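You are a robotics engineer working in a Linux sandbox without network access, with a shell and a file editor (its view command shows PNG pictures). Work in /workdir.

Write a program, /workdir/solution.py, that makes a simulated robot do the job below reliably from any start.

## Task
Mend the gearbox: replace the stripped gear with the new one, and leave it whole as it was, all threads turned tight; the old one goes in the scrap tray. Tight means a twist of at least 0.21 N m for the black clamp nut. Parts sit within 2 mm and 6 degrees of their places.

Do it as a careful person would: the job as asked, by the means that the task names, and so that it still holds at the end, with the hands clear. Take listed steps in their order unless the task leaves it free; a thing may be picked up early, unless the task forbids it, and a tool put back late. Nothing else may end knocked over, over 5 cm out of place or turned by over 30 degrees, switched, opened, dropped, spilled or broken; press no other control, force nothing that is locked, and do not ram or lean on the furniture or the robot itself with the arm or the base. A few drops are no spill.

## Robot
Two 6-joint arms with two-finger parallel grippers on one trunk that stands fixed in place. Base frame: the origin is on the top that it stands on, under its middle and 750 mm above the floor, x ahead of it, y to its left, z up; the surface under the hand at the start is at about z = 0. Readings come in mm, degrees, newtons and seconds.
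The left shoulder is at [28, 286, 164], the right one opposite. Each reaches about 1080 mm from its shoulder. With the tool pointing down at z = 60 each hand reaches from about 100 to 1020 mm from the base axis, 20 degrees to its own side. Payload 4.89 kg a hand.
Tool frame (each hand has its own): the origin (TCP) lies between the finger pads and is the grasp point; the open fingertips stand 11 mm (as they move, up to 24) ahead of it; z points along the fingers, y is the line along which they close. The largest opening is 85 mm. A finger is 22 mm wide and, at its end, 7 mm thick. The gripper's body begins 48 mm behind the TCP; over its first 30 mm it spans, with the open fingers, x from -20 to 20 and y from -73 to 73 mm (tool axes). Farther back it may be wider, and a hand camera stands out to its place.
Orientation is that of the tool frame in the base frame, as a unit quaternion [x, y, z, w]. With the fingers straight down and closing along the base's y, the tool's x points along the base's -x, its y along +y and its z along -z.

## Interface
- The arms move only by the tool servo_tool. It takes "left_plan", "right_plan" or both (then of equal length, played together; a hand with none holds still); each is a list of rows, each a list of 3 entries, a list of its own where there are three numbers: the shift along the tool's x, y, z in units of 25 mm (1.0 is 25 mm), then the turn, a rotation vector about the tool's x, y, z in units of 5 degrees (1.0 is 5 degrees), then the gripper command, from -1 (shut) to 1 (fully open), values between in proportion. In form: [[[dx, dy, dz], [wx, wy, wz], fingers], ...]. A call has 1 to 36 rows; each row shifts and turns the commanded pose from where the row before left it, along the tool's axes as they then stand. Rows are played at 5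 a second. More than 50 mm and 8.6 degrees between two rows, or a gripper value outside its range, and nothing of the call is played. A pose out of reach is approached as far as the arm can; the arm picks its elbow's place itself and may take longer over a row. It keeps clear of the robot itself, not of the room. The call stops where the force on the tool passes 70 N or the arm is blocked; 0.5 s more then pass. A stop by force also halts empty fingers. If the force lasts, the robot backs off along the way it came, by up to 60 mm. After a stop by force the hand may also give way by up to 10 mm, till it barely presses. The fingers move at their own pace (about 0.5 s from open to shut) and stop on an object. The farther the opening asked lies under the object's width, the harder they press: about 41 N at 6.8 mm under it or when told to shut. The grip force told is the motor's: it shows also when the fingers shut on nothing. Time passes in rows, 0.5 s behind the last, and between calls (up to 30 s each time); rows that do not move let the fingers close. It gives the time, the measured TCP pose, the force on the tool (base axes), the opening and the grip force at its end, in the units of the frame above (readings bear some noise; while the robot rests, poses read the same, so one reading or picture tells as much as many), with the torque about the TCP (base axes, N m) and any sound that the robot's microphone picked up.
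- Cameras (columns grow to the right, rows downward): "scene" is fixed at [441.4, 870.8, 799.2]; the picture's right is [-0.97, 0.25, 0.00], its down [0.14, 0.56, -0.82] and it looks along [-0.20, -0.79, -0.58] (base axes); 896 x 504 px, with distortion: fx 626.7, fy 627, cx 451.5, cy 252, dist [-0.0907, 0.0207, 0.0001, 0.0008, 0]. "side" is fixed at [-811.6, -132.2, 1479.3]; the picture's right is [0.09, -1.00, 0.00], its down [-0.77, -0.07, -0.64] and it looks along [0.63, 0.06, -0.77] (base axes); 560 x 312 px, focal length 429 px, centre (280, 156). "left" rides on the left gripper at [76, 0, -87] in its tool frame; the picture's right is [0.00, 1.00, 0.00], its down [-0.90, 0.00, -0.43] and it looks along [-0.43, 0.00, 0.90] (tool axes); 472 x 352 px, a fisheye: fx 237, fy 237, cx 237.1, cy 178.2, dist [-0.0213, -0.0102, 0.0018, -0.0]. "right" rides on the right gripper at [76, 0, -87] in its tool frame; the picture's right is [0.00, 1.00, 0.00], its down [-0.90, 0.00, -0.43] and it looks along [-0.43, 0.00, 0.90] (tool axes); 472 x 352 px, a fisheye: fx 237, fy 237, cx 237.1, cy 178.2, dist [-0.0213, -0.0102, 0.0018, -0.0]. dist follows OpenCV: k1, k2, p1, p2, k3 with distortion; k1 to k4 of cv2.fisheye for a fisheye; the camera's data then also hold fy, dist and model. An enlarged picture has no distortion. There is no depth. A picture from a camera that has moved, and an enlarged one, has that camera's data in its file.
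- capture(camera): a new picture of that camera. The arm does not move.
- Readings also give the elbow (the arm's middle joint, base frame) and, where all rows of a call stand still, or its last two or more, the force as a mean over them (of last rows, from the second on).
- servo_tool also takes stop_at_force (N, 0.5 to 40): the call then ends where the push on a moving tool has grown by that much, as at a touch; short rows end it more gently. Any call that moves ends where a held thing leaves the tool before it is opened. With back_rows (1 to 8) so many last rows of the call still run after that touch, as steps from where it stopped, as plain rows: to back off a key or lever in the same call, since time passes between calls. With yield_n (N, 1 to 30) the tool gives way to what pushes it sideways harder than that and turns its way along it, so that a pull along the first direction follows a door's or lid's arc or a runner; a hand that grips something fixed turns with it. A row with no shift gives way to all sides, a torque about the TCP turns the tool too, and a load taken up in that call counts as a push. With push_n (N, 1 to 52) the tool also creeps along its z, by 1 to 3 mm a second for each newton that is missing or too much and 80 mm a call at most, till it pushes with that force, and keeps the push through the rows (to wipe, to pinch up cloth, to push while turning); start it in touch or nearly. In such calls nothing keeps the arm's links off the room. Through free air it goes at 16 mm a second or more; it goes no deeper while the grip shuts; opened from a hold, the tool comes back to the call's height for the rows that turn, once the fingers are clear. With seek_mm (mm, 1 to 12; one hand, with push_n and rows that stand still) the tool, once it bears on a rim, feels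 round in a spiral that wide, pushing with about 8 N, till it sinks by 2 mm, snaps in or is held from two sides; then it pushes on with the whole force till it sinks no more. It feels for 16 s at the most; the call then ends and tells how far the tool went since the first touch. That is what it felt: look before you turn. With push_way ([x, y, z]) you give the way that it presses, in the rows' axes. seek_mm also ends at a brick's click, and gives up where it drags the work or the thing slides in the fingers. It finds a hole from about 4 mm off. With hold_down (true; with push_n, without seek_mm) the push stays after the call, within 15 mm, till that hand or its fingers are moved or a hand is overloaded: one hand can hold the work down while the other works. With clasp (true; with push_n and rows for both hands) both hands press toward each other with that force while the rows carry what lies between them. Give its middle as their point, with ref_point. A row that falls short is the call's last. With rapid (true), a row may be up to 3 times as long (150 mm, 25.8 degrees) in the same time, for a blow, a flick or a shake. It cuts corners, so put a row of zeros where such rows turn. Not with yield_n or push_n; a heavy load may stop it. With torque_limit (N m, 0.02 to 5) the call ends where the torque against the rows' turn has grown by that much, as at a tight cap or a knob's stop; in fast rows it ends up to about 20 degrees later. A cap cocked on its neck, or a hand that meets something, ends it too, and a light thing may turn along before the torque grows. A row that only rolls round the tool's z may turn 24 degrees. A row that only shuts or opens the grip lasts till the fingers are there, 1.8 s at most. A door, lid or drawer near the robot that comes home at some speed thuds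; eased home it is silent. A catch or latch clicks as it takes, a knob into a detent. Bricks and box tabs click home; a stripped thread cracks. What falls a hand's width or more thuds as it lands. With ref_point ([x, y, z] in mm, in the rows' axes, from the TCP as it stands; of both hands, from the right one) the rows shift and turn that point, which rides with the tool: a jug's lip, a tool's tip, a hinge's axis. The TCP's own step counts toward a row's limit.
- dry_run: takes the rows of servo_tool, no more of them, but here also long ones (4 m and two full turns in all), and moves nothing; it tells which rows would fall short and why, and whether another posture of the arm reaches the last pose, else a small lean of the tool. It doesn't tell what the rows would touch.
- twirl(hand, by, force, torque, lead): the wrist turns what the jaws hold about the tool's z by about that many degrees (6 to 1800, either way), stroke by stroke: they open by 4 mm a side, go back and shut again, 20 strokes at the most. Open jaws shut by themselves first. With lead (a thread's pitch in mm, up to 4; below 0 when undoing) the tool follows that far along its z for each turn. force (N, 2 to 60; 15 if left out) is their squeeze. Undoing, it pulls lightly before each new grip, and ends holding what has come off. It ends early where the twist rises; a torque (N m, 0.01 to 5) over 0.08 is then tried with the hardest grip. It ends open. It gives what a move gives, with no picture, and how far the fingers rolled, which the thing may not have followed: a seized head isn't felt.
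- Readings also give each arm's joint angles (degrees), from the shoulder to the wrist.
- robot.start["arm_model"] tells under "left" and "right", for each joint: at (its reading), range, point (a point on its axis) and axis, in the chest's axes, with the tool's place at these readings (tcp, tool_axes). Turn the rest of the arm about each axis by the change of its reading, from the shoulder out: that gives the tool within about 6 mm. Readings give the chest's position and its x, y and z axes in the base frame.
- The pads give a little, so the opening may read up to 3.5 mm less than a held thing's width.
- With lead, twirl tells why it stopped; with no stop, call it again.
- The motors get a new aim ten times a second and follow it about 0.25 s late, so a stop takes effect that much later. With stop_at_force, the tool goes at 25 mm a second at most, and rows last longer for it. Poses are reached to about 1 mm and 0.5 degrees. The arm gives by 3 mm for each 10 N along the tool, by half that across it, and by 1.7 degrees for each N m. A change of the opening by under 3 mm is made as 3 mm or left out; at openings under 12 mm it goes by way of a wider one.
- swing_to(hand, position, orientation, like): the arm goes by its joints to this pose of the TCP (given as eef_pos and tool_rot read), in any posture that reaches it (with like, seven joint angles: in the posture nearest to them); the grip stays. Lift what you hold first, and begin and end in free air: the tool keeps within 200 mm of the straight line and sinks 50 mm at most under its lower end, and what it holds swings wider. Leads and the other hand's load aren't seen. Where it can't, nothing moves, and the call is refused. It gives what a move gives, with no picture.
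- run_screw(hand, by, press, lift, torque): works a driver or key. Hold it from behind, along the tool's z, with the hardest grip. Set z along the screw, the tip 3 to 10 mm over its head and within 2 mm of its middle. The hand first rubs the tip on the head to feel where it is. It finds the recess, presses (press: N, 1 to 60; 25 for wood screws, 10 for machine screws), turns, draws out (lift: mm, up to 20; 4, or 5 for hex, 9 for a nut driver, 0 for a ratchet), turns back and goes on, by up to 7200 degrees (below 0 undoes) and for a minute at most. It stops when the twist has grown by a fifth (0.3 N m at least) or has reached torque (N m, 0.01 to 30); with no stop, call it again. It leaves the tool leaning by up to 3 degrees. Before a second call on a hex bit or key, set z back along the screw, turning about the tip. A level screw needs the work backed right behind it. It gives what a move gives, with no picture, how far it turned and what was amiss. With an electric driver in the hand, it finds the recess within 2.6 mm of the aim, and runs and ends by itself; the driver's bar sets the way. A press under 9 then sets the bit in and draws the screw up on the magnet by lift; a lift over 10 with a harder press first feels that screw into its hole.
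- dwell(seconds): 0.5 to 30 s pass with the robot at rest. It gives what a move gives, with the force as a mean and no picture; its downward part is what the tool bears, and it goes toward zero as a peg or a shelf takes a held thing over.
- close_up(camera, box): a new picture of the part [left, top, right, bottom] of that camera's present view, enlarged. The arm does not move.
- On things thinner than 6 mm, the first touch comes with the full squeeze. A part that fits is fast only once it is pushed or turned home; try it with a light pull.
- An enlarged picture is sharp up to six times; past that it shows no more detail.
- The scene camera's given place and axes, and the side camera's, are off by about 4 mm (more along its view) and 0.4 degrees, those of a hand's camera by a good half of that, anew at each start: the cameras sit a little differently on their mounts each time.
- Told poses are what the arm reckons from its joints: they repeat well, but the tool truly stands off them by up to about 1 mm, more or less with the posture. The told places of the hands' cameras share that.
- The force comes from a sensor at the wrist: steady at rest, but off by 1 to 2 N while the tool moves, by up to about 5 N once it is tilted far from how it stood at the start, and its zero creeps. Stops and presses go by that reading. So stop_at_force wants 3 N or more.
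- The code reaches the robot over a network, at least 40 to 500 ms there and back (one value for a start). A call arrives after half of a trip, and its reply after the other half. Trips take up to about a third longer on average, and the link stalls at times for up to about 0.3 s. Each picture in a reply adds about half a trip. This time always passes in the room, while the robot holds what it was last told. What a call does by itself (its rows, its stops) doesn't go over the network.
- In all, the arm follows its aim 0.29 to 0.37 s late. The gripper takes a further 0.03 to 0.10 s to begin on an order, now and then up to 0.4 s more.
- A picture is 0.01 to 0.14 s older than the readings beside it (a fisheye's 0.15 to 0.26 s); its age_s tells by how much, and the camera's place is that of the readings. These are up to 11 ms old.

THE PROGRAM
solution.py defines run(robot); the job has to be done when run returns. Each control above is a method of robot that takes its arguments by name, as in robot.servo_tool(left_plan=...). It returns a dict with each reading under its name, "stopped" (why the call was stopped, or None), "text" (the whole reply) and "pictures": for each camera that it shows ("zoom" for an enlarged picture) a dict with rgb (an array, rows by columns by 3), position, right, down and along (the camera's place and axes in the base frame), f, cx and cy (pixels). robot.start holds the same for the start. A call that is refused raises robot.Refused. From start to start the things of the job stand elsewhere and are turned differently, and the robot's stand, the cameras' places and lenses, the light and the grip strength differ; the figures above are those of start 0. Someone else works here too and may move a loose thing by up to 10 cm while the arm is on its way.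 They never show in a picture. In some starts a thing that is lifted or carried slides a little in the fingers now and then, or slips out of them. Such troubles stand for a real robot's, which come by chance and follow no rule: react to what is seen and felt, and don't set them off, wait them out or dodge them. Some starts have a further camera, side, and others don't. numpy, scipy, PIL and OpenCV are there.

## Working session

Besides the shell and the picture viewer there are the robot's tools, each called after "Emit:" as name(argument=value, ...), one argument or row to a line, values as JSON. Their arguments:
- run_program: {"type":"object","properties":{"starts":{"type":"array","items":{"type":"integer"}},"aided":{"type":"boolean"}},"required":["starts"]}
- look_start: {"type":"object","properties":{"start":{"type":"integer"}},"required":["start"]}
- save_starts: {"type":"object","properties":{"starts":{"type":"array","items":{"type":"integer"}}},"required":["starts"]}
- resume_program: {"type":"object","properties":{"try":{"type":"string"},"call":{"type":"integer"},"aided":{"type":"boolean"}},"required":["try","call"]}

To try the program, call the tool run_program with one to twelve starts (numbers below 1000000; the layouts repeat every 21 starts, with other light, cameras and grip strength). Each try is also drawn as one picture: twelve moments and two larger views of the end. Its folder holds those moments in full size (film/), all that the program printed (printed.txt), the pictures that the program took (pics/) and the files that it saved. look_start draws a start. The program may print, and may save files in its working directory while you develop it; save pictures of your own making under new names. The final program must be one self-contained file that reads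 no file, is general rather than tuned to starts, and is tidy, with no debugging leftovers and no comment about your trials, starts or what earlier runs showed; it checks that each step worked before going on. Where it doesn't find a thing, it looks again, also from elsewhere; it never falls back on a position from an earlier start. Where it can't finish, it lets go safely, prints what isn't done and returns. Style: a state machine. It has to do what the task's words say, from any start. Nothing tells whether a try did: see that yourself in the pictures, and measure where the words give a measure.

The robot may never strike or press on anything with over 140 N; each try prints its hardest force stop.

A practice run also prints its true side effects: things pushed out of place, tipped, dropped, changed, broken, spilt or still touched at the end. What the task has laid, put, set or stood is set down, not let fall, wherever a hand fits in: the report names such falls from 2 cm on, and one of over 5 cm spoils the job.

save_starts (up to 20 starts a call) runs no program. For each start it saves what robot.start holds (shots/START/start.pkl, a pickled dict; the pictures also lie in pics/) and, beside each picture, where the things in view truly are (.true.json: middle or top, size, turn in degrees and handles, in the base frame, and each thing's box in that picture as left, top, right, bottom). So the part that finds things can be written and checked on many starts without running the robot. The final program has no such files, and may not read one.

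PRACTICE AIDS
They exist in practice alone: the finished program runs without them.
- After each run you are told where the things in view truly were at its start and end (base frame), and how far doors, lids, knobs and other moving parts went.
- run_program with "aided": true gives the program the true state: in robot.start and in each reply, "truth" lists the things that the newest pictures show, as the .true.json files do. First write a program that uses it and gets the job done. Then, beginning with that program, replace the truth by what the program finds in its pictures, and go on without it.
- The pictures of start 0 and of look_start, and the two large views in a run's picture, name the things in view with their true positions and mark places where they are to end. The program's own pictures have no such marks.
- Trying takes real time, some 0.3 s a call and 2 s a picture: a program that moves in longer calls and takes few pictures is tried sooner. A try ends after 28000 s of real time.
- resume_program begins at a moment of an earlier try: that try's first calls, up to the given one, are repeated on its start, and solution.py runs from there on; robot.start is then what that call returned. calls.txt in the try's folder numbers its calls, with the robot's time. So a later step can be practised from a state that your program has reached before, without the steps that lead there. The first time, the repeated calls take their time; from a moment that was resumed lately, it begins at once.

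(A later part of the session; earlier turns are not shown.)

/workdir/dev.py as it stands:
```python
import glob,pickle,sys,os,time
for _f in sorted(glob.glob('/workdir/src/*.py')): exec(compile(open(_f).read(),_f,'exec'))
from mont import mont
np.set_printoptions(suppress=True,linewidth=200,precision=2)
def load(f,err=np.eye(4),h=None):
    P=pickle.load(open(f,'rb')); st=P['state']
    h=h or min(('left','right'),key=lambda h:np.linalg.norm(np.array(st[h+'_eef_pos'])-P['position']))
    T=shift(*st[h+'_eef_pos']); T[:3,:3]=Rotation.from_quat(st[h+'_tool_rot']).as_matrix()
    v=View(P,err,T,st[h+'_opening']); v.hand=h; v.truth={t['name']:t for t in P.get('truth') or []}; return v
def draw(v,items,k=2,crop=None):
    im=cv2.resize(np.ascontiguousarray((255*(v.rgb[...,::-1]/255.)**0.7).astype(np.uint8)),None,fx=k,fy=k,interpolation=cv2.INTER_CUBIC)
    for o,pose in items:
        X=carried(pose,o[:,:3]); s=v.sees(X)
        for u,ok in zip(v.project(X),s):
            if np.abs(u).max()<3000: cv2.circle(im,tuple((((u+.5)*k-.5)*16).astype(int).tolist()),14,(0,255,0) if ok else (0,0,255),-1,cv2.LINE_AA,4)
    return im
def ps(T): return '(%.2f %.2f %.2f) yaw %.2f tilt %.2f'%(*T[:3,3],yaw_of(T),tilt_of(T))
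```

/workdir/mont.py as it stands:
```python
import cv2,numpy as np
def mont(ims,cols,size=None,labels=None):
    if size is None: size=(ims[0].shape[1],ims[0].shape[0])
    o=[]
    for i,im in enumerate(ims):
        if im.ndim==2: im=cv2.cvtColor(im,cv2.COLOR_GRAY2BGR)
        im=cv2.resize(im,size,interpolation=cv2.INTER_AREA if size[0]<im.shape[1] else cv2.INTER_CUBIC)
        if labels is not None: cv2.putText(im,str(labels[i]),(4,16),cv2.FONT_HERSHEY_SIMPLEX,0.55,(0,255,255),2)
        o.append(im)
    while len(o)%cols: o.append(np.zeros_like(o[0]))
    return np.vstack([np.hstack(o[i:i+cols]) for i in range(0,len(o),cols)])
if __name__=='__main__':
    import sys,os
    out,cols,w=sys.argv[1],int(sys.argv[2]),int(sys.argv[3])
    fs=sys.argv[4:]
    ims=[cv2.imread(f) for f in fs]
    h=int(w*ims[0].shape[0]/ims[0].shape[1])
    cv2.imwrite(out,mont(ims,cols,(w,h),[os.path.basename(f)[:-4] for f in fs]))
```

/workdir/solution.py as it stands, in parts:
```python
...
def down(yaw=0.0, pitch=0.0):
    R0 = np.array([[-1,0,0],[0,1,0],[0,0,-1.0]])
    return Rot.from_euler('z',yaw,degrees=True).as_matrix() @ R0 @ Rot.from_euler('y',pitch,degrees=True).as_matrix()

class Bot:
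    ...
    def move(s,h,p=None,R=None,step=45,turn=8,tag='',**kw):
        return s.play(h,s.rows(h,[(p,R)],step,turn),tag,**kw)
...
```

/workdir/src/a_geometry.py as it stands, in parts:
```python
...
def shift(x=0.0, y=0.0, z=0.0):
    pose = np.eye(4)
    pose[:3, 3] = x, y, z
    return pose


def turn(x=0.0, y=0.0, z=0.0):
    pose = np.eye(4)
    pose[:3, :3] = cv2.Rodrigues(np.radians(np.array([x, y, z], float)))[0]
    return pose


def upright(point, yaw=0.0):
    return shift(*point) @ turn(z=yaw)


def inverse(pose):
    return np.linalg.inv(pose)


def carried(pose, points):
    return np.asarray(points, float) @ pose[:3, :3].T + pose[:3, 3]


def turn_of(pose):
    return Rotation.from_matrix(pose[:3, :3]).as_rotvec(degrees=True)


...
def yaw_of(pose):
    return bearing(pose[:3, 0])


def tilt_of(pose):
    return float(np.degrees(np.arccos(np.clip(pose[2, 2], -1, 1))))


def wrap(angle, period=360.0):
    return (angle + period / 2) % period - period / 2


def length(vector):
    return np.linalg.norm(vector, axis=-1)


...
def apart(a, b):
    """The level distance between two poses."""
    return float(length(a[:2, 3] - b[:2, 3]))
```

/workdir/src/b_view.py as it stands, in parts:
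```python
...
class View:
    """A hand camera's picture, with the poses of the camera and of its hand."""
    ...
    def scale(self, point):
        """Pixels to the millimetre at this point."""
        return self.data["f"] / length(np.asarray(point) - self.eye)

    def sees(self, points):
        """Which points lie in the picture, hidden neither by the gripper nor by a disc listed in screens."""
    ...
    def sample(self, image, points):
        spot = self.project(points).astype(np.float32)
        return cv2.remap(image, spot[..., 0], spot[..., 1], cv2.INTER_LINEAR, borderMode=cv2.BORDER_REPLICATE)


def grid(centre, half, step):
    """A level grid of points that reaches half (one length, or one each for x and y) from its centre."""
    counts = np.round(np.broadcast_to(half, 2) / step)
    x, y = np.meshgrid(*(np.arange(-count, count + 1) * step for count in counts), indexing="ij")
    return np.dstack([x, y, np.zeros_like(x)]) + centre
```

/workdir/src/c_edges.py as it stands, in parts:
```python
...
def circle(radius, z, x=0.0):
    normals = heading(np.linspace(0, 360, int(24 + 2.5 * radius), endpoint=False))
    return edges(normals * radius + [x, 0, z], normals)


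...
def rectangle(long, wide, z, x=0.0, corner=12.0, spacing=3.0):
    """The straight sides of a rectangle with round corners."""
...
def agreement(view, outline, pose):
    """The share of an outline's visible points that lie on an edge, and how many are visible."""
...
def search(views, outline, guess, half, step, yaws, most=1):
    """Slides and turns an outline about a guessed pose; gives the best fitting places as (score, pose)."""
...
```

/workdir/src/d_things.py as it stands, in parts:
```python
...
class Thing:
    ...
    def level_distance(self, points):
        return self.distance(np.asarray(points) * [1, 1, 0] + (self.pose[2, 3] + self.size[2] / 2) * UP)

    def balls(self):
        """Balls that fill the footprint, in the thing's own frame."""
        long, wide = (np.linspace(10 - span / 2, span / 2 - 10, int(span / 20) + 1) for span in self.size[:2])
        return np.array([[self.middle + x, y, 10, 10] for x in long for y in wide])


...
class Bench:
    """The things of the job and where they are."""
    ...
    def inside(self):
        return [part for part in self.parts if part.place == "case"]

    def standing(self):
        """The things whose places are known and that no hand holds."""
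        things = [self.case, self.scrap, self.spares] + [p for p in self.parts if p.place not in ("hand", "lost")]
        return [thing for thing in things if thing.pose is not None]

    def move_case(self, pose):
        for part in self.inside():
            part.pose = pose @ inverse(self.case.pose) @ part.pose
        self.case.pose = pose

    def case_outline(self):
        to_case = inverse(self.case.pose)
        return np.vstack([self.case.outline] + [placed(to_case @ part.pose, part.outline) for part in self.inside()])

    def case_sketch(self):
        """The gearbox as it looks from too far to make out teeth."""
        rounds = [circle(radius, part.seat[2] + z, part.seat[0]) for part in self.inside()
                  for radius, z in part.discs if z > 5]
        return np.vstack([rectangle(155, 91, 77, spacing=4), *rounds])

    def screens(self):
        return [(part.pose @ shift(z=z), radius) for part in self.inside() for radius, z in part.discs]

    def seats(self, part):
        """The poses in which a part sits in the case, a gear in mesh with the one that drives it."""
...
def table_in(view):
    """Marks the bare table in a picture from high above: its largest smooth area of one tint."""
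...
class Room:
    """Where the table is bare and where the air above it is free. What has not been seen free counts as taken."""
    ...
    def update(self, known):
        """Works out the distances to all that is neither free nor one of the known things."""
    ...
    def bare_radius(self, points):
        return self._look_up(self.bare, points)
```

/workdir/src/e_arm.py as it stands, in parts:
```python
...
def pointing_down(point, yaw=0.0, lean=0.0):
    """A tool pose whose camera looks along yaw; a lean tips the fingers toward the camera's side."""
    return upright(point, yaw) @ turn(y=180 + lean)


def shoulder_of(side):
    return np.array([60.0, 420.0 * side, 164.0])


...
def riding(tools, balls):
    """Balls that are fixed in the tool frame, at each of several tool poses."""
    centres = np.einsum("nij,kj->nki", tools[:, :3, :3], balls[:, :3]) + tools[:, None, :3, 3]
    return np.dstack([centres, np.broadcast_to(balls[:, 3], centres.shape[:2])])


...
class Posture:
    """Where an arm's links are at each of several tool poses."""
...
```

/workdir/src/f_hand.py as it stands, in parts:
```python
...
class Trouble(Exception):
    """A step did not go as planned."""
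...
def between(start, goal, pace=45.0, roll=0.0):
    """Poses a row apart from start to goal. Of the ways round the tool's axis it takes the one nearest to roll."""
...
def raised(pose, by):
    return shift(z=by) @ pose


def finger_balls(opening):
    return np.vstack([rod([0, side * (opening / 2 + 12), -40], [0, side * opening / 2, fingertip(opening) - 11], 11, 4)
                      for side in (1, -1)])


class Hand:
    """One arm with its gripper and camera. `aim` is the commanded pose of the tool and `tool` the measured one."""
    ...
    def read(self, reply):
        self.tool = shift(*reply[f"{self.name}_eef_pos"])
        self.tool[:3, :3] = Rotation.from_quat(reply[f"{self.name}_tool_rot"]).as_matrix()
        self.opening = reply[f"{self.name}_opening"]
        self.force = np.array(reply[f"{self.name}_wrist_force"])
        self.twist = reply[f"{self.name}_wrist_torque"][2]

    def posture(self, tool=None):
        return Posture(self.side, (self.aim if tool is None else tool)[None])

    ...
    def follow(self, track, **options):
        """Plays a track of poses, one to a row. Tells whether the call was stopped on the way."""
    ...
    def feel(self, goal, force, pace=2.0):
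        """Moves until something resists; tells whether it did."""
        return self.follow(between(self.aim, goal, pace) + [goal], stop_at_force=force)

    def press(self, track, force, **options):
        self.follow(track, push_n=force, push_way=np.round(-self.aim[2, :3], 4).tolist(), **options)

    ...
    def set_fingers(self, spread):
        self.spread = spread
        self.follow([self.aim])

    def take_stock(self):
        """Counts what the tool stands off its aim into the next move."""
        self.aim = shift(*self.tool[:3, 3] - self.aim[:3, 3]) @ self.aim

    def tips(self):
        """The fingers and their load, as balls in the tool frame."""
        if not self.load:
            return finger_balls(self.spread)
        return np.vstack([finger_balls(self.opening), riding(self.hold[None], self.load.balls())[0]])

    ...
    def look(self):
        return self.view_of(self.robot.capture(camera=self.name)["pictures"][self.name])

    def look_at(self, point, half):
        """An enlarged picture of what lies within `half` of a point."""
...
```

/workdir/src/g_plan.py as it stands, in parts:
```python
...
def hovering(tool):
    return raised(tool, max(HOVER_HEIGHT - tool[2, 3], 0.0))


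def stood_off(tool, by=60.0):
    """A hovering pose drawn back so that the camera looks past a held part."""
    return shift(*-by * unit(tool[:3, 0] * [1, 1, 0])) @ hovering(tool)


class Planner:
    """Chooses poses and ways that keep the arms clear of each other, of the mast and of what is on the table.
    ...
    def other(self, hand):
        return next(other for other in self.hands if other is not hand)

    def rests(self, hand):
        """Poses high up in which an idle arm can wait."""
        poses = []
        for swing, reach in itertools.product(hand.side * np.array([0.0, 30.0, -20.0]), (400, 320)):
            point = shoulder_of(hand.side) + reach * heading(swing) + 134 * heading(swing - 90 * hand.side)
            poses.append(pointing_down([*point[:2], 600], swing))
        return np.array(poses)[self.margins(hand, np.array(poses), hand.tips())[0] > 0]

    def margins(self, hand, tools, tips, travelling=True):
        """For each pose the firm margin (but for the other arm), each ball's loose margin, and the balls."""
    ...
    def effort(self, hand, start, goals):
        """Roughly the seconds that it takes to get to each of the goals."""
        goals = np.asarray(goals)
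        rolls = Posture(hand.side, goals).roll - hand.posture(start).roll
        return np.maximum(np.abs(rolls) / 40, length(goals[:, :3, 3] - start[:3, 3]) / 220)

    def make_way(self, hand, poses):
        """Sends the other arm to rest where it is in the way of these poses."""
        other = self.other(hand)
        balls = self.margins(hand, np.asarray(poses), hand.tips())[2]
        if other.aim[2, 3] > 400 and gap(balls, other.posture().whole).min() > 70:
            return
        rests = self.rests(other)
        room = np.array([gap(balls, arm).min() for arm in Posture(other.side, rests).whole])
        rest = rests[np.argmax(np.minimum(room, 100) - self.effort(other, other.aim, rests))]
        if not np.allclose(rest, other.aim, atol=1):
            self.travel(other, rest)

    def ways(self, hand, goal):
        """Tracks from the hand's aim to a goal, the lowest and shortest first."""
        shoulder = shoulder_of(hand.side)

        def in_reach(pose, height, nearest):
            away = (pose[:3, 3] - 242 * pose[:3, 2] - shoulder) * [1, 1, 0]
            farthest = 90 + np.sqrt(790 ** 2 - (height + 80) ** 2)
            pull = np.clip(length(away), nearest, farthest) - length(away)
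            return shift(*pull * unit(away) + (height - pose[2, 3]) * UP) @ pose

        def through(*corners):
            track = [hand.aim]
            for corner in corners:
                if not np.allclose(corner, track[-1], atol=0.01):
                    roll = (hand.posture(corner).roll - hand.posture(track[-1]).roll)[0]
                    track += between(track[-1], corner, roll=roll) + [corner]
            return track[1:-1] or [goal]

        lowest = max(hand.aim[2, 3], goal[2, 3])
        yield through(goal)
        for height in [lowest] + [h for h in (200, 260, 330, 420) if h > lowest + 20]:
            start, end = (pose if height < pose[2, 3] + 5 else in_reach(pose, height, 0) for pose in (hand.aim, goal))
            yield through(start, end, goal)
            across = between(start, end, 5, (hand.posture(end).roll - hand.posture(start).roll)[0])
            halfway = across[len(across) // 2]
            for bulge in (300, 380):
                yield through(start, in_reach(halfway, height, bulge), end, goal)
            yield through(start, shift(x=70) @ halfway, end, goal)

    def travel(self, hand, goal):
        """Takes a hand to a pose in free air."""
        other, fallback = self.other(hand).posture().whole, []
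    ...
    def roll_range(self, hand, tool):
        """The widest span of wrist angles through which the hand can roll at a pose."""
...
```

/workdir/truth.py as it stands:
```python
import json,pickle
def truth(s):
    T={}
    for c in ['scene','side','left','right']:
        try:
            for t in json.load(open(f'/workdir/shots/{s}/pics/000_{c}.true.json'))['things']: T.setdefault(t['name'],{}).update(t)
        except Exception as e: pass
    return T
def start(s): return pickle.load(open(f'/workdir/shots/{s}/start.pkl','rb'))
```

```bash
cd /workdir && cat > src/h_eyes.py <<'EOF'
# ---------------------------------------------------------------------------------------------- finding things

LEVEL = (2, 2, 0, 0, 0, 2)


def sweep(span, outline, step):
    """Turns that cover a span finely enough for a search with this step."""
    count = int(np.radians(span) * length(outline[:, :2]).max() / (1.6 * step)) + 1
    count = 7 * (count // 7 + 1) if count > 3 else count
    return (np.arange(count) - (count - 1) / 2) * span / count


def locate(view, outline, guess, half, span, leeway=LEVEL):
    """Finds an outline within `half` of a guess and within a span of turns; gives how well it agrees, and its pose."""
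    step = max(0.45, 1.1 / view.scale(guess[:3, 3]), half / 150)
    pose = search([view], outline, guess, half, step, sweep(span, outline, step))[0][1]
    pose = fit([view], outline, pose, leeway)
    share, count = agreement(view, outline, pose)
    return share * min(1.0, count / (0.25 * len(outline))), pose


def best_of(results):
    return max(results, key=lambda result: result[0])


def red_tray(views, centre, half):
    """The pose of the largest red area, if a gear fits into it."""
    points, red = grid([*centre[:2], 10], half, 3), False
    for view in views:
        r, g, b = np.moveaxis(view.sample(view.tone, points), -1, 0)
        red |= (r - g > 0.45) & (g - b < 0.3 * (r - g)) & view.sees(points)
    red = ndimage.binary_fill_holes(red)
    depth = 3 * ndimage.distance_transform_edt(red)
    if depth.max() < 40:
        return None
    areas = ndimage.label(red)[0]
    (x, y), (long, wide), angle = cv2.minAreaRect(points[areas == areas.flat[depth.argmax()], :2].astype(np.float32))
    return upright([x, y, 0], angle + 90 * (wide > long))


class Eyes:
    """Keeps the bench up to date from the hand cameras' pictures."""
    SURE = 0.5

    def __init__(self, bench, room, planner):
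        self.bench, self.room, self.planner = bench, room, planner
        self.overviews = []

    def overlook(self, hand):
        self.overviews.append(hand.look())
        self.room.add(self.overviews[-1])

    def guesses(self, thing):
        """The likeliest poses of the gearbox or of the spares tray in the overviews."""
        middle, half = shift(x=300), (300, 820)
        if thing is self.bench.case:
            found = search(self.overviews, self.bench.case_sketch(), middle, half, 3, np.arange(0, 360, 4), 3)
            return [pose for score, pose in found if score > 0.2]

        def lightness(pose):
            points = grid(pose[:3, 3], 30, 10)
            return max([view.sample(view.tone, points).mean() - np.median(view.tone[table_in(view)])
                        for view in self.overviews if view.sees(points).all()], default=-1)

        outline = np.vstack([rectangle(149, 129, 14), circle(29, 10)])
        found = search(self.overviews, outline, middle, half, 3, np.arange(0, 180, 3), 8)
        return [pose for score, pose in found if score > 0.2 and lightness(pose) > 0][:3]

    def vantages(self, point):
        """Takes a hand to look down on a point from high above, each time from another side."""
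        tools, leans = [], []
        for yaw, lean in itertools.product(range(0, 360, 30), (15, 0, -15)):
            tool = pointing_down(point, yaw, lean)
            tools.append(tool @ shift(14, 0, -300))
            leans.append(0.3 * (15 - lean))
        tools, taken = np.array(tools), []
        for _ in range(3):
            options = []
            for hand in self.planner.hands:
                costs = self.planner.costs(hand, tools[:, None], hand.tips(), travelling=True)
                costs += self.planner.effort(hand, hand.aim, tools) + leans + 100 * bool(hand.load)
                costs += sum(40 * np.maximum(tools[:, :3, 0] @ side, 0) for side in taken)
                options.append((-costs.min(), hand, tools[costs.argmin()]))
            merit, hand, tool = best_of(options)
            if merit == -np.inf:
                return
            taken.append(tool[:3, 0])
            self.planner.make_way(hand, [tool])
            self.planner.travel(hand, tool)
            yield hand

    def find(self, thing, guess, tries=3):
        """Looks for a thing from high above, around a guessed pose. Tells whether it is there."""
        point = guess[:3, 3] + thing.size[2] / 2 * UP
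        for hand in itertools.islice(self.vantages(point), tries):
            if thing is self.bench.scrap:
                pose = red_tray([hand.look()], point, 240)
                if pose is not None:
                    thing.pose = pose
                    return True
                continue
            view = hand.look_at(point, 160)
            if thing is self.bench.case:
                found = search([view], self.bench.case_sketch(), guess, 130, 2, np.arange(-60, 61, 3))[0][1]
                outline, span = self.bench.case_outline(), 6
            else:
                step = 2.0 if thing is self.bench.cover else 0.8
                yaws = sweep(thing.period, thing.outline, step)
                found = search([view], thing.outline, guess, 135, step, yaws)[0][1]
                outline, span = thing.outline, 6 if thing is self.bench.cover else thing.period
            view = hand.look_at(carried(found, outline[:, :3].mean(0)), thing.size[0] / 2 + 15)
            share, pose = locate(view, outline, found, 8, span)
            if share > 0.8 * self.SURE:
                self.note(thing, pose)
                return True
        return False

    def note(self, thing, pose):
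        if thing is self.bench.case:
            self.bench.move_case(pose)
        else:
            thing.pose = pose

    def calibrate(self, hand, thing):
        """Works out how the camera sits on its hand, from a thing seen at several angles of the wrist."""
        outline = self.bench.case_outline() if thing is self.bench.case else thing.outline
        home, views, poses = hand.aim, [], []
        low, high = self.planner.roll_range(hand, home)
        present = hand.posture().roll[0]
        middle = np.clip(present, low + 110, high - 110) if high - low > 220 else (low + high) / 2
        rolls = np.clip(middle + np.array([-110, 0, 110]) * (1 if present < middle else -1), low, high)
        for roll in rolls:
            hand.roll(roll - hand.posture().roll[0])
            hand.follow([hand.aim])
            view = hand.look_at(carried(thing.pose, outline[:, :3].mean(0)), thing.size[0] / 2 + 12)
            span = thing.period if thing.period < 360 else 5
            share, pose = best_of(locate(view, outline, raised(thing.pose, z), 14, span, (2, 2, 2, 0, 0, 2))
                                  for z in (-4, 0, 4))
            if share > 0.8 * self.SURE:
                views.append(view)
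                poses.append(pose)
        hand.roll(present - hand.posture().roll[0])
        hand.follow([home])
        if len(views) < 3:
            return False
        terms = np.vstack([np.hstack([np.eye(3)[:, :2], -view.pose[:3, :3]]) for view in views])
        seen = np.concatenate([pose[:3, 3] - thing.pose[2, 3] * UP for pose in poses])
        solution, misfit = np.linalg.lstsq(terms, seen, rcond=None)[:2]
        if misfit.sum() > 6:
            return False
        for view in views:
            view.pose = view.pose @ shift(*solution[2:])
        self.note(thing, upright([*solution[:2], thing.pose[2, 3]], yaw_of(poses[1])))
        for view in views:
            view.screens = self.bench.screens()
        pose, error = fit(views, outline, thing.pose, LEVEL, mount_leeway=(1.5, 1.5, 1.5, 0.25, 0.25, 0.25))
        self.note(thing, pose)
        hand.mount_error, hand.calibrated = hand.mount_error @ shift(*solution[2:]) @ error, True
        return True

    def sight_case(self, hand):
        """Measures the gearbox and the parts in it from close by. Gives the parts that sit in their places."""
        bench, case = self.bench, self.bench.case
        view = hand.look_at(carried(case.pose, [-8, 0, 76]), 88)
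        held = [(hand.tool @ hand.hold @ shift(z=z), radius) for radius, z in hand.load.discs] if hand.load else []
        view.screens = held
        pose = locate(view, bench.case_outline(), case.pose, 14, 10)[1]
        before = case.pose
        bench.move_case(pose)
        view.screens = held + bench.screens()
        for part in bench.inside():
            if 0 < part.period < 360:
                share, pose = locate(view, part.outline, part.pose, 1, min(part.period, 30), (0.3, 0.3, 0, 0, 0, 2))
                if share > 0.8 * self.SURE:
                    part.pose = upright(part.pose[:3, 3], yaw_of(pose))
        outline = bench.case_outline()
        bench.move_case(fit([view], outline, case.pose, LEVEL))
        share, count = agreement(view, outline, case.pose)
        if share < 0.8 * self.SURE or count < 100:
            bench.move_case(before)
            return False
        return True

    def sight(self, hand, part):
        """Measures a part that lies under the hand. Tells whether it is about where it was thought to be."""
        if part.place == "case" and not self.sight_case(hand):
            return False
        view = hand.look_at(carried(part.pose, [part.middle / 2, 0, part.size[2] / 2]), min(part.size[0] / 2 + 18, 85))
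        if part.place == "case":
            view.screens = self.bench.screens()
        span = part.period if part.period < 360 else 8
        share, pose = locate(view, part.outline, part.pose, 3 if part.place == "case" else 15, span)
        if share > self.SURE:
            part.pose = pose
        return share > self.SURE

    def sight_load(self, hand):
        """Measures how a part sits in the fingers. Tells whether it could be made out."""
        part, expected = hand.load, hand.tool @ hand.hold
        view = hand.look_at(carried(expected, part.size[2] / 2 * UP), min(part.size[0] / 2 + 14, 80))
        share, pose = locate(view, part.outline, expected, 4, min(part.period, 10), (1, 1, 0.5, 0.5, 0.5, 2))
        if share > self.SURE:
            hand.hold = inverse(hand.tool) @ pose
        return share > self.SURE


EOF
cat > src/i_job.py <<'EOF'
# ---------------------------------------------------------------------------------------------- the job

TIGHT, TIGHT_ENOUGH = 0.35, 0.27


class Mender:
    """The state machine. Each state is a method that checks its own result and returns the next state."""

    def __init__(self, robot):
        self.hands = [Hand(robot, "left"), Hand(robot, "right")]
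        self.bench, self.room = Bench(), Room()
        self.planner = Planner(self.hands, self.room)
        self.eyes = Eyes(self.bench, self.room, self.planner)
        self.hand = self.part = self.goal = self.grasp = self.target = self.taker = None
        self.tight = False
        self.setbacks = 0

    def run(self):
        state = self.survey
        while state:
            try:
                state = state()
            except Trouble as trouble:
                print(f"{state.__name__}: {trouble}")
                self.setbacks += 1
                state = self.recover if self.setbacks < 6 else None

    # ---- getting to know the table

    def survey(self):
        bench, planner, eyes = self.bench, self.planner, self.eyes
        for hand in self.hands:
            hand.move(raised(hand.aim, max(420 - hand.aim[2, 3], 0)))
        for hand in sorted(self.hands, key=lambda hand: hand.side * hand.aim[1, 3]):
            for x, y, yaw in ((470, 200, 90), (300, 130, 0), (300, 350, 0)):
                tool = pointing_down([x, y * hand.side, 440], yaw * hand.side, 25)
                planner.make_way(hand, [tool])
                planner.travel(hand, tool)
                eyes.overlook(hand)
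        bench.scrap.pose = red_tray(eyes.overviews, [300, 0], (380, 900))
        case_guesses, spares_guesses = eyes.guesses(bench.case), eyes.guesses(bench.spares)
        if bench.scrap.pose is None or not case_guesses or not spares_guesses:
            raise Trouble("things not found")
        bench.move_case(case_guesses[0])
        bench.spares.pose = spares_guesses[0]
        planner.things = bench.standing
        self.room.update(bench.standing())
        if not eyes.find(bench.new, raised(bench.spares.pose, bench.TRAY_FLOOR)):
            raise Trouble("new gear not found")
        if not eyes.find(bench.case, bench.case.pose):
            raise Trouble("gearbox not found")
        return self.choose

    # ---- deciding

    def choose(self):
        """Picks the next part to move and where it goes."""
        bench = self.bench
        if bench.old.place == "case":
            self.part = bench.inside()[-1]
        elif bench.old.place != "scrap":
            self.part = bench.old
        else:
            self.part = next((part for part in bench.parts[2:] if part.place != "case"), bench.nut)
            if self.tight:
                return self.finish
        self.goal = "scrap" if self.part is bench.old else "table" if bench.old.place == "case" else "case"
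        return self.approach

    def targets(self):
        """The poses in which the part may end."""
        if self.goal == "case":
            return self.bench.seats(self.part)
        spots = [(0, 0)] + [(x, y) for x in (-22, 22) for y in (-14, 14)]
        return [self.bench.scrap.pose @ upright([x, y, self.bench.TRAY_FLOOR], yaw)
                for x, y in spots for yaw in range(0, 360, 60)]

    def stations(self, tool):
        """The poses that a hand passes to put a part down."""
        return [tool, hovering(tool)] + [stood_off(tool)] * (self.goal == "case")

    def plan(self, hands):
        """Chooses the hand and its grasp. Where no hand reaches both ends, the part goes by way of the table."""
        part, planner = self.part, self.planner
        fingers = finger_balls(part.width + 14)
        for relay, leans in ((False, (0,)), (False, (-15, 15)), (True, (0, -15, 15))):
            options = []
            grasps = np.array([part.grasp(yaw, lean * (part is not self.bench.nut))
                               for lean in leans for yaw in part.grasp_yaws])
            tools = part.pose @ grasps
            for hand in hands:
                costs = planner.costs(hand, [[tool, hovering(tool)] for tool in tools], fingers)
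                costs += planner.effort(hand, hand.aim, tools) + 12 * (not hand.calibrated) + 4 * (hand is not self.hand)
                if part is self.bench.cover:
                    costs += 10 * np.abs(grasps[:, 0, 0])
                for index in np.argsort(costs)[:12]:
                    if self.goal != "table" and not relay and costs[index] < min([np.inf] + [o[0] for o in options]):
                        ends = [self.stations(target @ grasps[index]) for target in self.targets()]
                        costs[index] += (planner.costs(hand, ends, fingers)
                                         + planner.effort(hand, tools[index], np.array(ends)[:, 0])).min()
                    options.append((costs[index], hand, grasps[index]))
            cost, hand, grasp = min(options, key=lambda option: option[0])
            if cost < np.inf:
                self.hand, self.grasp = hand, grasp
                self.taker = planner.other(hand) if relay else None
                return
        raise Trouble(f"no hand reaches the {part.name}")

    # ---- taking a part

    def approach(self):
        """Hovers over the part and measures it."""
        part = self.part
        self.plan(self.hands)
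        hand, tool = self.hand, part.pose @ self.grasp
        hand.spread = WIDE_OPEN
        self.planner.make_way(hand, [tool, hovering(tool)])
        self.planner.travel(hand, hovering(tool))
        mark = self.bench.case if part.place == "case" else part
        if not ((hand.calibrated or self.eyes.calibrate(hand, mark)) and self.eyes.sight(hand, part)):
            if not self.eyes.find(mark, mark.pose):
                raise Trouble(f"the {mark.name} is not to be seen")
            raise Trouble(f"the {mark.name} was not where it had been")
        return self.take

    def take(self):
        """Comes down around the part and shuts the fingers on it."""
        hand, part = self.hand, self.part
        self.plan([hand])
        tool = part.pose @ self.grasp
        if apart(hovering(tool), hand.aim) > 6 or length(turn_of(inverse(tool) @ hand.aim)) > 8:
            self.planner.travel(hand, hovering(tool))
        top = max(part.pose[2, 3] + part.size[2], 88 * (part.place == "case"))
        clear = top + 8 - part.pose[2, 3] - part.bite
        hand.spread = part.width + 12
        hand.move(raised(tool, clear), 30)
        if part.place != "case":
            if not self.eyes.sight(hand, part) or apart(part.pose @ self.grasp, tool) > 3:
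                raise Trouble(f"the {part.name} has moved")
            tool = part.pose @ self.grasp
        hand.take_stock()
        if hand.feel(tool, 6, 5):
            raise Trouble(f"the fingers met something above the {part.name}")
        hand.set_fingers(SHUT)
        if abs(hand.opening - part.width) > 3:
            hand.set_fingers(hand.opening + 12)
            raise Trouble(f"the fingers did not close on the {part.name}")
        hand.load, hand.hold = part, inverse(hand.tool) @ part.pose
        hand.hold[1, 3] = 0
        return self.unscrew if part is self.bench.nut and part.place == "case" else self.lift

    def thread_holds(self):
        """Pulls lightly at the nut."""
        start = self.hand.aim
        held = self.hand.feel(raised(start, 3), 3, 1)
        return held

    def regrip(self, tool, roll):
        """Lets go of the nut and takes it again with the wrist at another angle."""
        hand = self.hand
        hand.spread = self.bench.nut.width + 8
        hand.follow([hand.aim, shift(*tool[:3, 3] - hand.aim[:3, 3]) @ hand.aim])
        hand.roll(roll - hand.posture().roll[0])
        hand.set_fingers(SHUT)

    def unscrew(self):
        hand, tool = self.hand, self.hand.aim
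        low, high = self.planner.roll_range(hand, tool)
        turned = 0.0
        while turned < 12 * 360:
            stroke = hand.posture().roll[0] - low
            hand.roll(-stroke, -stroke / 360)
            turned += stroke
            if not self.thread_holds():
                return self.lift
            self.regrip(raised(tool, min(turned / 360, 6)), high)
        raise Trouble("the nut does not come off")

    def lift(self):
        hand, part = self.hand, self.part
        top = hovering(hand.aim)
        if part.place == "case":
            for wiggle in (2, -4, 4, None):
                if not hand.feel(raised(hand.aim, top[2, 3] - hand.aim[2, 3]), 5, 5):
                    break
                if wiggle is None:
                    raise Trouble(f"the {part.name} is stuck")
                hand.roll(wiggle)
        else:
            hand.move(top, 25)
        part.place = "hand"
        return self.aim if self.goal == "case" and not self.taker else self.set_down

    # ---- putting a part down

    def pick_target(self, targets, costs=0.0):
        """Of poses for the held part, the one that the hand gets to best."""
        hand = self.hand
        ends = np.array([self.stations(target @ inverse(hand.hold)) for target in targets])
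        costs = costs + self.planner.costs(hand, ends, finger_balls(self.part.width + 14))
        costs += self.planner.effort(hand, hand.aim, ends[:, 0])
        if costs.min() == np.inf:
            raise Trouble(f"the {hand.name} hand reaches no place for the {self.part.name}")
        self.planner.make_way(hand, ends[costs.argmin()])
        return targets[costs.argmin()]

    def parking_place(self):
        """A pose for the held part on bare table, well clear of all else."""
        hand, part = self.hand, self.part
        here = hand.aim @ hand.hold
        spots = self.room.floor[::2, ::2].reshape(-1, 3)
        spots = spots[(self.room.bare_radius(spots) > 40) & (length(spots - here[:3, 3]) < 520)]
        yaws = yaw_of(here) + np.arange(0, 360, 30 if part is self.bench.cover else 90)
        poses = np.array([upright(spot, yaw) for spot in spots for yaw in yaws])
        footprint = riding(poses, np.vstack([part.balls(), [0, 0, 10, 38]]))
        room = np.min([self.room.bare_radius(footprint[..., :3])]
                      + [thing.level_distance(footprint[..., :3]) for thing in self.bench.standing()], 0)
        room = (room - footprint[..., 3]).min(1)
        costs = length(poses[:, :2, 3] - here[:2, 3]) / 15 + 0.7 * np.maximum(45 - room, 0) + 1e6 * (room < 10)
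        if self.taker:
            distance = length((poses[:, :3, 3] - shoulder_of(self.taker.side))[:, :2])
            costs += 1e6 * ((distance < 270) | (distance > 850))
        best = [index for index in np.argsort(costs)[:500] if costs[index] < 1e6]
        if not best:
            raise Trouble(f"there is no free place for the {part.name}")
        return self.pick_target(poses[best], costs[best])

    def set_down(self):
        hand, part, bench = self.hand, self.part, self.bench
        to_scrap = self.goal == "scrap" and not self.taker
        if to_scrap:
            targets = self.targets()
            self.target = self.pick_target(targets, np.array([0.2 * apart(t, bench.scrap.pose) for t in targets]))
        else:
            self.goal = "table"
            self.target = self.parking_place()
        self.planner.travel(hand, hovering(self.target @ inverse(hand.hold)))
        if to_scrap:
            seen = red_tray([hand.look()], self.target[:3, 3], 200)
        self.eyes.sight_load(hand)
        tool = self.target @ inverse(hand.hold)
        hand.move(raised(tool, 30 if to_scrap else 12), 25)
        if not hand.feel(raised(tool, -5), 4):
            raise Trouble(f"nothing was felt under the {part.name}")
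        return self.release

    def release(self):
        """Lets go, draws back and sees that the part stands where it should."""
        hand, part = self.hand, self.part
        hand.set_fingers(part.width + 12)
        part.pose, part.place, hand.load = self.target, self.goal, None
        hand.move(hovering(hand.aim), 30)
        hand.set_fingers(WIDE_OPEN)
        if not self.eyes.sight(hand, part):
            raise Trouble(f"the {part.name} does not stand where it was put")
        return self.choose

    # ---- building up

    def aim(self):
        """Measures the gearbox and the held part, and brings the part over its seat."""
        hand, part = self.hand, self.part
        target = self.pick_target(self.targets())
        self.planner.travel(hand, stood_off(target @ inverse(hand.hold)))
        if not self.eyes.sight_case(hand):
            raise Trouble("the gearbox is not where it had been")
        self.eyes.sight_load(hand)
        self.target = min(self.targets(), key=lambda seat: abs(wrap(yaw_of(seat) - yaw_of(target))))
        hand.move(hovering(self.target @ inverse(hand.hold)), 30)
        return self.seat

    def height(self):
        """How far the held part is above its seat."""
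        return (self.hand.tool @ self.hand.hold)[2, 3] - self.target[2, 3]

    def seat(self):
        """Lowers the part onto its shaft, feeling for the hole and turning teeth into mesh where need be."""
        hand, part, bench = self.hand, self.part, self.bench
        tool = self.target @ inverse(hand.hold)
        entry = {bench.new: 87, bench.output: 90, bench.cover: 98, bench.nut: 87}[part] - part.seat[2]
        hand.move(raised(tool, entry + 5), 10)
        hand.take_stock()
        hand.follow(between(hand.aim, raised(tool, entry + 2), 2)
                    + between(raised(tool, entry + 2), raised(tool, -3), 2), stop_at_force=5)
        if part is bench.nut:
            if self.thread_holds():
                return self.tighten
            hand.feel(raised(hand.aim, -8), 4)
            hand.press([hand.aim] * 3, 8, seek_mm=4)
            if self.thread_holds():
                return self.tighten
            raise Trouble("the nut did not catch its thread")
        if self.height() > 13:
            hand.press([hand.aim] * 3, 8, seek_mm=4)
        for angle in (4, -8, 12):
            if 1.5 < self.height() < 13:
                held = hand.aim @ hand.hold
                turns = np.linspace(0, angle, abs(angle) + 1)[1:]
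                hand.press([held @ turn(z=by) @ inverse(hand.hold) for by in turns], 4)
        if self.height() > 4:
            raise Trouble(f"the {part.name} did not go home")
        return self.release

    def tighten(self):
        hand = self.hand
        tool = self.target @ self.part.grasp(0)
        low, high = self.planner.roll_range(hand, hand.aim)
        turned = 0.0
        hand.follow([raised(hand.aim, -1)])
        while turned < 12 * 360:
            start = hand.posture().roll[0]
            snug = hand.roll(high - start, (high - start) / 360, torque_limit=0.12)
            turned += hand.posture().roll[0] - start
            if snug:
                break
            self.regrip(raised(tool, max(5.8 - turned / 360, 0)), low)
        self.regrip(tool, min(hand.posture().roll[0], high - 60))
        slack = hand.twist
        for _ in range(15):
            hand.roll(4)
            if hand.twist - slack > TIGHT:
                self.tight = True
                return self.release
        raise Trouble("the nut does not get tight")

    # ---- ending

    def recover(self):
        hand = self.hand
        if hand.aim[2, 3] < HOVER_HEIGHT - 1:
            hand.feel(hovering(hand.aim), 10, 5)
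        if hand.load and hand.opening < 0.5 * hand.load.width:
            hand.load = None
            hand.set_fingers(WIDE_OPEN)
            for viewer in self.eyes.vantages(hand.aim[:3, 3] * [1, 1, 0]):
                viewer.look()
            return None
        if hand.load:
            return self.aim if self.goal == "case" and not self.taker else self.set_down
        return self.choose

    def finish(self):
        hand = self.hand
        rests = self.planner.rests(hand)
        self.planner.travel(hand, rests[0])


def run(robot):
    Mender(robot).run()
EOF
cat > debug.py <<'EOF'


# ======================= development wrapper
import builtins, pickle, time as _time, os as _os, traceback as _tb
_T={'t':0.0,'n':0,'pic':0,'truth':{}, 'cpu':_time.process_time()}
def log(*a):
    with open('log.txt','a') as f: builtins.print('%d/%.0f'%(_T['n'],_T['t']),*a,file=f)
def print(*a):
    log('PRINT',*a); builtins.print(*a)
def _f(v,n=1): return '('+' '.join('%.*f'%(n,x) for x in v)+')'
def _ps(T): return '%s y%.1f t%.1f'%(_f(T[:3,3]),yaw_of(T),tilt_of(T))
class _Robot:
    def __init__(s,r): s._r=r; s.start=r.start; s.Refused=r.Refused
    def __getattr__(s,name):
        f=getattr(s._r,name)
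        def g(**k):
            o=f(**k); _T['n']+=1; _T['t']=o.get('time') or _T['t']
            if name=='servo_tool':
                h='left' if 'left_plan' in k else 'right'
                log('   ',h[0],len(k[h+'_plan']),{a:b for a,b in k.items() if 'plan' not in a and a!='push_way'} or '',_f(o[h+'_eef_pos']),'q%.0f'%o[h+'_joint angles'][6],'F',_f(o[h+'_wrist_force']),'T%.2f'%o[h+'_wrist_torque'][2],'op',o[h+'_opening'],o[h+'_finger_force'],
                    *[l.replace("the force on the tool changed by as much as was asked; the commanded pose now lies on the row's line, as far along as the tool got",'touch')[:260] for l in o['text'].split('\n') if not l.startswith(('time','left_','right_','chest','right joints','left joints'))])
            if name=='dry_run' and 'fall short' in o['text']: log('    DRY',o['text'][:200])
            if o.get('truth'): _T['truth']={t['name']:t for t in o['truth']}
            return o
        return g
_N={'gearbox':'gearbox case','pinion':'brass pinion','output gear':'orange output gear','cover':'clear gearbox cover','clamp nut':'black clamp nut'}
def _err(th,pose=None):
    t=_T['truth'].get(_N.get(th.name,th.name)); pose=th.pose if pose is None else pose
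    if not t or pose is None: return ''
    return 'err %s y%.0f truetilt %s'%(_f(carried(pose,[th.middle,0,th.size[2]/2])-t['centre']),wrap(yaw_of(pose)-t['yaw'],th.period or 1e-3),t['tilt'])
def _wrap(cls,name,after=None,before=None):
    f=getattr(cls,name)
    def g(*a,**k):
        if before: before(*a,**k)
        r=f(*a,**k)
        if after: after(r,*a,**k)
        return r
    g.__name__=name; setattr(cls,name,g)
def _saveview(v,hand,*a):
    _T['pic']+=1; v.id=_T['pic']
    pickle.dump(dict(data=v.data,err=hand.mount_error,tool=v.tool,opening=v.opening,truth=_T['truth'],hand=hand.name,load=hand.load and hand.load.name,hold=hand.hold,
        things={t.name:(t.pose,getattr(t,'place',None)) for t in [_T['m'].bench.case,_T['m'].bench.scrap,_T['m'].bench.spares]+_T['m'].bench.parts},state=_T.get('state'),part=_T['m'].part and _T['m'].part.name),open('v%03d.pkl'%v.id,'wb'))
_wrap(Hand,'look',_saveview); _wrap(Hand,'look_at',_saveview)
_locate=locate
def locate(view,outline,guess,*a,**k):
    r=_locate(view,outline,guess,*a,**k)
    log('      loc v%s n%d share %.2f'%(getattr(view,'id','?'),len(outline),r[0]),_ps(r[1]),'d',_f(r[1][:3,3]-guess[:3,3]),'%.1f'%wrap(yaw_of(r[1])-yaw_of(guess)))
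    return r
_wrap(Eyes,'sight',lambda r,s,h,p,*a,**k:log('  sight',p.name,r,_ps(p.pose),_err(p)))
_wrap(Eyes,'sight_case',lambda r,s,h,*a,**k:log('  sight_case',r,_ps(s.bench.case.pose),_err(s.bench.case)))
_wrap(Eyes,'sight_load',lambda r,s,h:log('  sight_load',r,'hold',_f(h.hold[:3,3]),_ps(h.tool@h.hold),_err(h.load,h.tool@h.hold)))
_wrap(Eyes,'find',lambda r,s,t,*a,**k:log('  find',t.name,r,t.pose is not None and _ps(t.pose),_err(t)))
_wrap(Eyes,'calibrate',lambda r,s,h,t:log('  calibrate',h.name,r,_f(h.mount_error[:3,3],2),_f(turn_of(h.mount_error),2),_err(t)))
def _enter(n):
    def f(s,*a):
        _T['state']=n; log('STATE',n,s.part and s.part.name,s.goal,s.hand and s.hand.name,'cpu%.0f'%(_time.process_time()-_T['cpu']))
    return f
for _n in STATES if 'STATES' in globals() else 'survey identify approach take unscrew lift set_down release aim seat tighten run_down recover finish give_up search check inspect scrap park'.split():
    if hasattr(Mender,_n): _wrap(Mender,_n,before=_enter(_n))
def run(robot):
    try:
        m=_T['m']=Mender(_Robot(robot)); m.run()
    except Exception: log(_tb.format_exc()); raise
    log('END')
EOF
cat > build.sh <<'EOF'
#!/bin/bash
cd /workdir; if [ "$1" = final ]; then cat src/*.py > solution.py; else cat src/*.py debug.py > solution.py; fi; python3 -m py_compile solution.py && wc -l solution.py
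EOF
chmod +x build.sh; ./build.sh
cat > mock.py <<'EOF'
"""kinematic mock: perception replaced by truth; checks planning in all layouts"""
import sys,os
from dev import *
from truth import truth,start
import json
def full_truth(s):
    T={}
    for k in (s%21,s%21+21):
        if k<40: T.update(truth(k))
    for f in glob.glob(f'/workdir/runs/008_start{s%21}/sv*.pkl'): T.update(load(f).truth)
    return T
class Mock:
    class Refused(Exception): pass
    def __init__(s,n):
        s.start=start(n); s.T=full_truth(n); s.t=0; s.n=0; s.pose={}; s.op={}; s.minleaf=1e9; s.mins={}
        for h in ('left','right'):
            T=shift(*s.start[h+'_eef_pos']); T[:3,:3]=Rotation.from_quat(s.start[h+'_tool_rot']).as_matrix(); s.pose[h]=T; s.op[h]=85
        s.thread=2100; s.on=True
        L=s.T['gearbox leaflet']; s.leaf=upright([*L['centre'][:2],0],L['yaw'])
        if carried(inverse(s.leaf),s.T['gearbox case']['centre'])[1]>0: s.leaf=s.leaf@turn(z=180)
        s.leafpts=carried(s.leaf,[[x,-96+t*140,t*265] for x in np.linspace(-210,210,30) for t in np.linspace(0,1,22)])
    def dry_run(s,**k): s.t+=.3; return {'text':'ok'}
    def servo_tool(s,**k):
        h='left' if 'left_plan' in k else 'right'; rows=k[h+'_plan']; assert 1<=len(rows)<=36; stop=None; m=s.m
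        hand=[x for x in m.hands if x.name==h][0]; tw=0
        for d,w,g in rows:
            assert length(np.array(d))*25<=50 and (length(np.array(w))*5<=8.6 or (abs(w[2])*5<=24 and abs(w[0])+abs(w[1])<1e-5)),(d,w); assert -1<=g<=1
            new=s.pose[h]@shift(*np.array(d)*25)@turn(*np.array(w)*5)
            s.op[h]=max((g+1)*42.5,m.part.width if m.part and hand is m.hand else 0); s.t+=.2
            if hand.load is m.bench.nut and g==-1 and s.on:
                s.thread+=w[2]*5; tw=max(0,s.thread-2090)*.013
                if 'torque_limit' in k and tw>.12: stop='torque'
                if 'stop_at_force' in k and d[2]<0:
                    if s.thread>0: stop="row's line"; break
                    s.on=False
            if hand.load and 'stop_at_force' in k and new[2,3]<s.pose[h][2,3]:
                isn=hand.load is m.bench.nut and m.goal=='case'
                if (new@hand.hold)[2,3]<m.target[2,3]+6*isn-1:
                    if isn: s.on=True; s.thread=1
                    stop="row's line"; break
            s.pose[h]=new
            P=Posture(hand.side,new[None]); B=np.hstack([P.whole,riding(new[None],hand.tips())])
            o=m.planner.other(hand)
            for n,v in (('leaf',gap(B,np.c_[s.leafpts,np.zeros(len(s.leafpts))])[0]),('other',gap(B,o.posture().whole)[0]),('own',gap(P.end,P.root)[0]),('mast',gap(B,MAST)[0]),('slack',P.slack[0])): s.mins[n]=min(s.mins.get(n,1e9),round(v))
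            if stop: break
        s.t+=.8; s.n+=1
        o={'stopped':stop,'text':'','time':s.t}
        for h in s.pose: o.update({h+'_eef_pos':s.pose[h][:3,3],h+'_tool_rot':Rotation.from_matrix(s.pose[h][:3,:3]).as_quat(),h+'_opening':s.op[h],h+'_wrist_force':[0,0,0],h+'_wrist_torque':[0,0,tw],h+'_finger_force':33})
        return o
def go(n,verbose=False):
    r=Mock(n); m=r.m=Mender(r); T=r.T; b=m.bench; E=m.eyes
    P=lambda k,z=0,c='centre':upright([*T[k][c][:2],z],T[k]['yaw'])
    def overlook(hand):
        if getattr(r,'done',0): return
        r.done=1; fs=glob.glob(f'/workdir/overviews/{n%21}/*.pkl')
        if fs:
            for f in fs: m.room.add(loadv(f))
        else:
            R=m.room; loc=carried(inverse(r.leaf),R.floor); occ=(abs(loc[...,0])<215)&(abs(loc[...,1])<100)
            occ|=(R.floor[...,0]>(330 if n%21==12 else 620))
            R.seen_free[:]=R.seen_free|~occ[...,None]
            for s in (1,-1,0): R.seen_free[length(R.floor-[60*abs(s),420*s,0])<85,0]=False
    E.overlook=overlook
    globals()['red_tray']=sys.modules['dev'].red_tray=lambda *a:P('gears scrap',0,'top')
    E.guesses=lambda t:[P('gearbox case') if t is b.case else P('new gear')]
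    def find(t,g,tries=3):
        for hand in E.vantages(g[:3,3]+t.size[2]/2*UP): E.note(t,g); return True
    E.find=find
    def cal(h,t): m.planner.roll_range(h,h.aim); h.calibrated=True; r.t+=12; return True
    E.calibrate=cal
    for k in dir(E):
        if k.startswith('sight') or k.startswith('confirm'): setattr(E,k,lambda *a,**k:True)
    for h in m.hands: h.look=lambda:None
    out=[]; rel=m.release
    def release():
        out.append('%s:%s%s>%s'%(m.part.name[:3],m.hand.name[0],'%.0f'%(180-tilt_of(m.hand.aim)) if tilt_of(m.hand.aim)<175 else '',m.goal[0] if m.goal!='table' else '(%d,%d)'%tuple(m.target[:2,3]))); return rel()
    m.release=release
    t=time.time(); m.run()
    print(n,'OK' if m.tight else 'FAIL','t%.0f n%d cpu%.0f'%(r.t,r.n,time.time()-t),T['gearbox case']['centre'][:2],r.mins,' '.join(out),flush=True)
if __name__=='__main__':
    for n in map(int,sys.argv[1:]): go(n)
EOF
cat >> dev.py <<'EOF'
def loadv(f):
    d=pickle.load(open(f,'rb')); v=View(d['data'],d['err'],d['tool'],d['opening']); v.d=d; v.truth=d['truth']; return v
EOF
python3 mock.py 2
```

```text
1474 solution.py
approach: the left arm has no free way
approach: the left arm has no free way
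approach: the left arm has no free way
approach: the left arm has no free way
approach: the left arm has no free way
approach: the left arm has no free way
2 FAIL t228 n88 cpu10 [208.0, 21.0] {'leaf': 69, 'other': 58, 'own': 86, 'mast': 16, 'slack': 15} cla:r>(290,-140) cov:r>(370,-320) out:r>(-90,-160) str:l>s
```

```bash
cd /workdir && cat >> dev.py <<'EOF'
def why(pl,hand,goal):
    print('from',ps(hand.aim),hand.posture().roll,'to',ps(goal),hand.posture(goal).roll)
    other=pl.other(hand).posture().whole
    for track in pl.ways(hand,goal):
        fine=np.array([hand.aim]+[pose for a, b in zip([hand.aim, *track], track) for pose in between(a, b, 16)])
        firm,loose,balls=pl.margins(hand,fine,hand.tips()); P=Posture(hand.side,fine)
        print(len(track),'z%d'%fine[:,2,3].max(),'firm %.0f (%.0f %.0f) slack %.0f mast %.0f other %.0f short %.0f'%(firm.min(),firm[0],firm[-1],P.slack.min(),gap(balls,MAST).min(),gap(balls,other).min(),(np.minimum(12, loose[[0, -1]].min(0) - 3) - loose).max()))
EOF
python3 - <<'EOF'
s=open('mock.py').read()
s=s.replace("    out=[]; rel","""    tv=m.planner.travel
    def travel(h,g):
        try: tv(h,g)
        except Trouble:
            if os.environ.get('WHY'): why(m.planner,h,g); sys.exit()
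            raise
    m.planner.travel=travel
    out=[]; rel""")
open('mock.py','w').write(s)
EOF
WHY=1 python3 mock.py 2
```

```text
from (203.00 -343.00 152.00) yaw 41.00 tilt 180.00 [69.56] to (390.05 157.27 600.00) yaw 160.00 tilt 180.00 [0.]
16 z600 firm 64 (64 68) slack 68 mast 76 other -15 short -30
28 z600 firm 35 (64 68) slack 35 mast 76 other 17 short -30
29 z600 firm 35 (64 68) slack 35 mast 76 other 17 short -30
29 z600 firm 35 (64 68) slack 35 mast 76 other 17 short -30
29 z600 firm 35 (64 68) slack 35 mast 76 other 17 short -30
```

```bash
cd /workdir && python3 - <<'EOF'
s=open('src/g_plan.py').read()
old=s[s.index("        lowest = max(hand.aim[2, 3], goal[2, 3])"):s.index("    def travel(")]
new='''        yield through(goal)
        ends = (hand.aim, goal)
        heights = sorted({round(pose[2, 3]) for pose in ends} | {200, 260, 330, 420})
        for height in [height for height in heights if min(pose[2, 3] for pose in ends) - 1 < height < 500]:
            start, end = (pose if height < pose[2, 3] + 5 else in_reach(pose, height, 0) for pose in ends)
            yield through(start, end, goal)
            across = between(start, end, 5, (hand.posture(end).roll - hand.posture(start).roll)[0])
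            halfway = across[len(across) // 2]
            for nearest, ahead in ((300, 0), (380, 0), (0, 70)):
                yield through(start, in_reach(shift(x=ahead) @ halfway, height, nearest), end, goal)

'''
s=s.replace(old,new)
old=s[s.index("        balls = self.margins(hand, np.asarray(poses), hand.tips())[2]"):s.index("    def ways(")]
new='''        balls = self.margins(hand, np.array([hand.aim, *poses]), hand.tips())[2]
        if other.aim[2, 3] > 400 and gap(balls, other.posture().whole).min() > 70:
            return
        rests = self.rests(other)
        room = np.array([gap(balls, arm).min() for arm in Posture(other.side, rests).whole])
        rest = rests[np.argmax(np.minimum(room, 70) - np.arange(len(rests)))]
        if not np.allclose(rest, other.aim, atol=1):
            self.travel(other, rest)

'''
s=s.replace(old,new).replace("np.array([0.0, 30.0, -20.0])","np.array([15.0, 0.0, 35.0, -20.0])")
open('src/g_plan.py','w').write(s)
EOF
./build.sh; cat >> solution.py <<'EOF'
def _stop(s):
    h=s.hands[0]
    for row in ([[1,1,0],[0,0,4.6],1],[[0,0,0],[0.2,0,4.6],1]):
        try: log(h.robot._r.servo_tool(left_plan=[row])['stopped'])
        except Exception as e: log('REFUSED',e)
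Mender.choose=_stop
EOF
WHY=1 python3 mock.py 2 10 12
```

```text
1474 solution.py
2 OK t416 n178 cpu17 [208.0, 21.0] {'leaf': 69, 'other': 40, 'own': 103, 'mast': 34, 'slack': 15} cla:r>(290,-140) cov:r>(370,-320) out:r>(-30,220) str:l>s new:r>c out:r>c cov:r>c cla:r>c
from (198.60 -285.06 152.00) yaw -81.13 tilt 180.00 [-167.] to (-10.00 -220.00 152.00) yaw -171.13 tilt 180.00 [-93.1]
11 z152 firm 15 (15 46) slack 15 mast 58 other -62 short -37
11 z152 firm 15 (15 46) slack 15 mast 58 other -62 short -37
13 z152 firm 15 (15 46) slack 15 mast 58 other -62 short -37
13 z152 firm 15 (15 46) slack 15 mast 58 other -62 short -37
13 z152 firm 15 (15 46) slack 15 mast 58 other -62 short -37
17 z200 firm 15 (15 46) slack 15 mast 58 other -62 short -37
19 z200 firm 15 (15 46) slack 15 mast 58 other -62 short -37
19 z200 firm 15 (15 46) slack 15 mast 58 other -62 short -37
19 z200 firm 15 (15 46) slack 15 mast 58 other -59 short -37
19 z260 firm 15 (15 46) slack 15 mast 58 other -66 short -37
21 z260 firm 15 (15 46) slack 15 mast 58 other -66 short -37
21 z260 firm 15 (15 46) slack 15 mast 58 other -66 short -37
21 z260 firm 15 (15 46) slack 15 mast 58 other -61 short -37
21 z330 firm 15 (15 46) slack 15 mast 58 other -77 short -37
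23 z330 firm 15 (15 46) slack 15 mast 58 other -77 short -37
23 z330 firm 15 (15 46) slack 15 mast 58 other -77 short -37
23 z330 firm 15 (15 46) slack 15 mast 58 other -72 short -37
25 z420 firm 15 (15 46) slack 15 mast 58 other -62 short -37
27 z420 firm 15 (15 46) slack 15 mast 58 other -62 short -37
27 z420 firm 15 (15 46) slack 15 mast 58 other -62 short -37
27 z420 firm 15 (15 46) slack 15 mast 58 other -58 short -37
```

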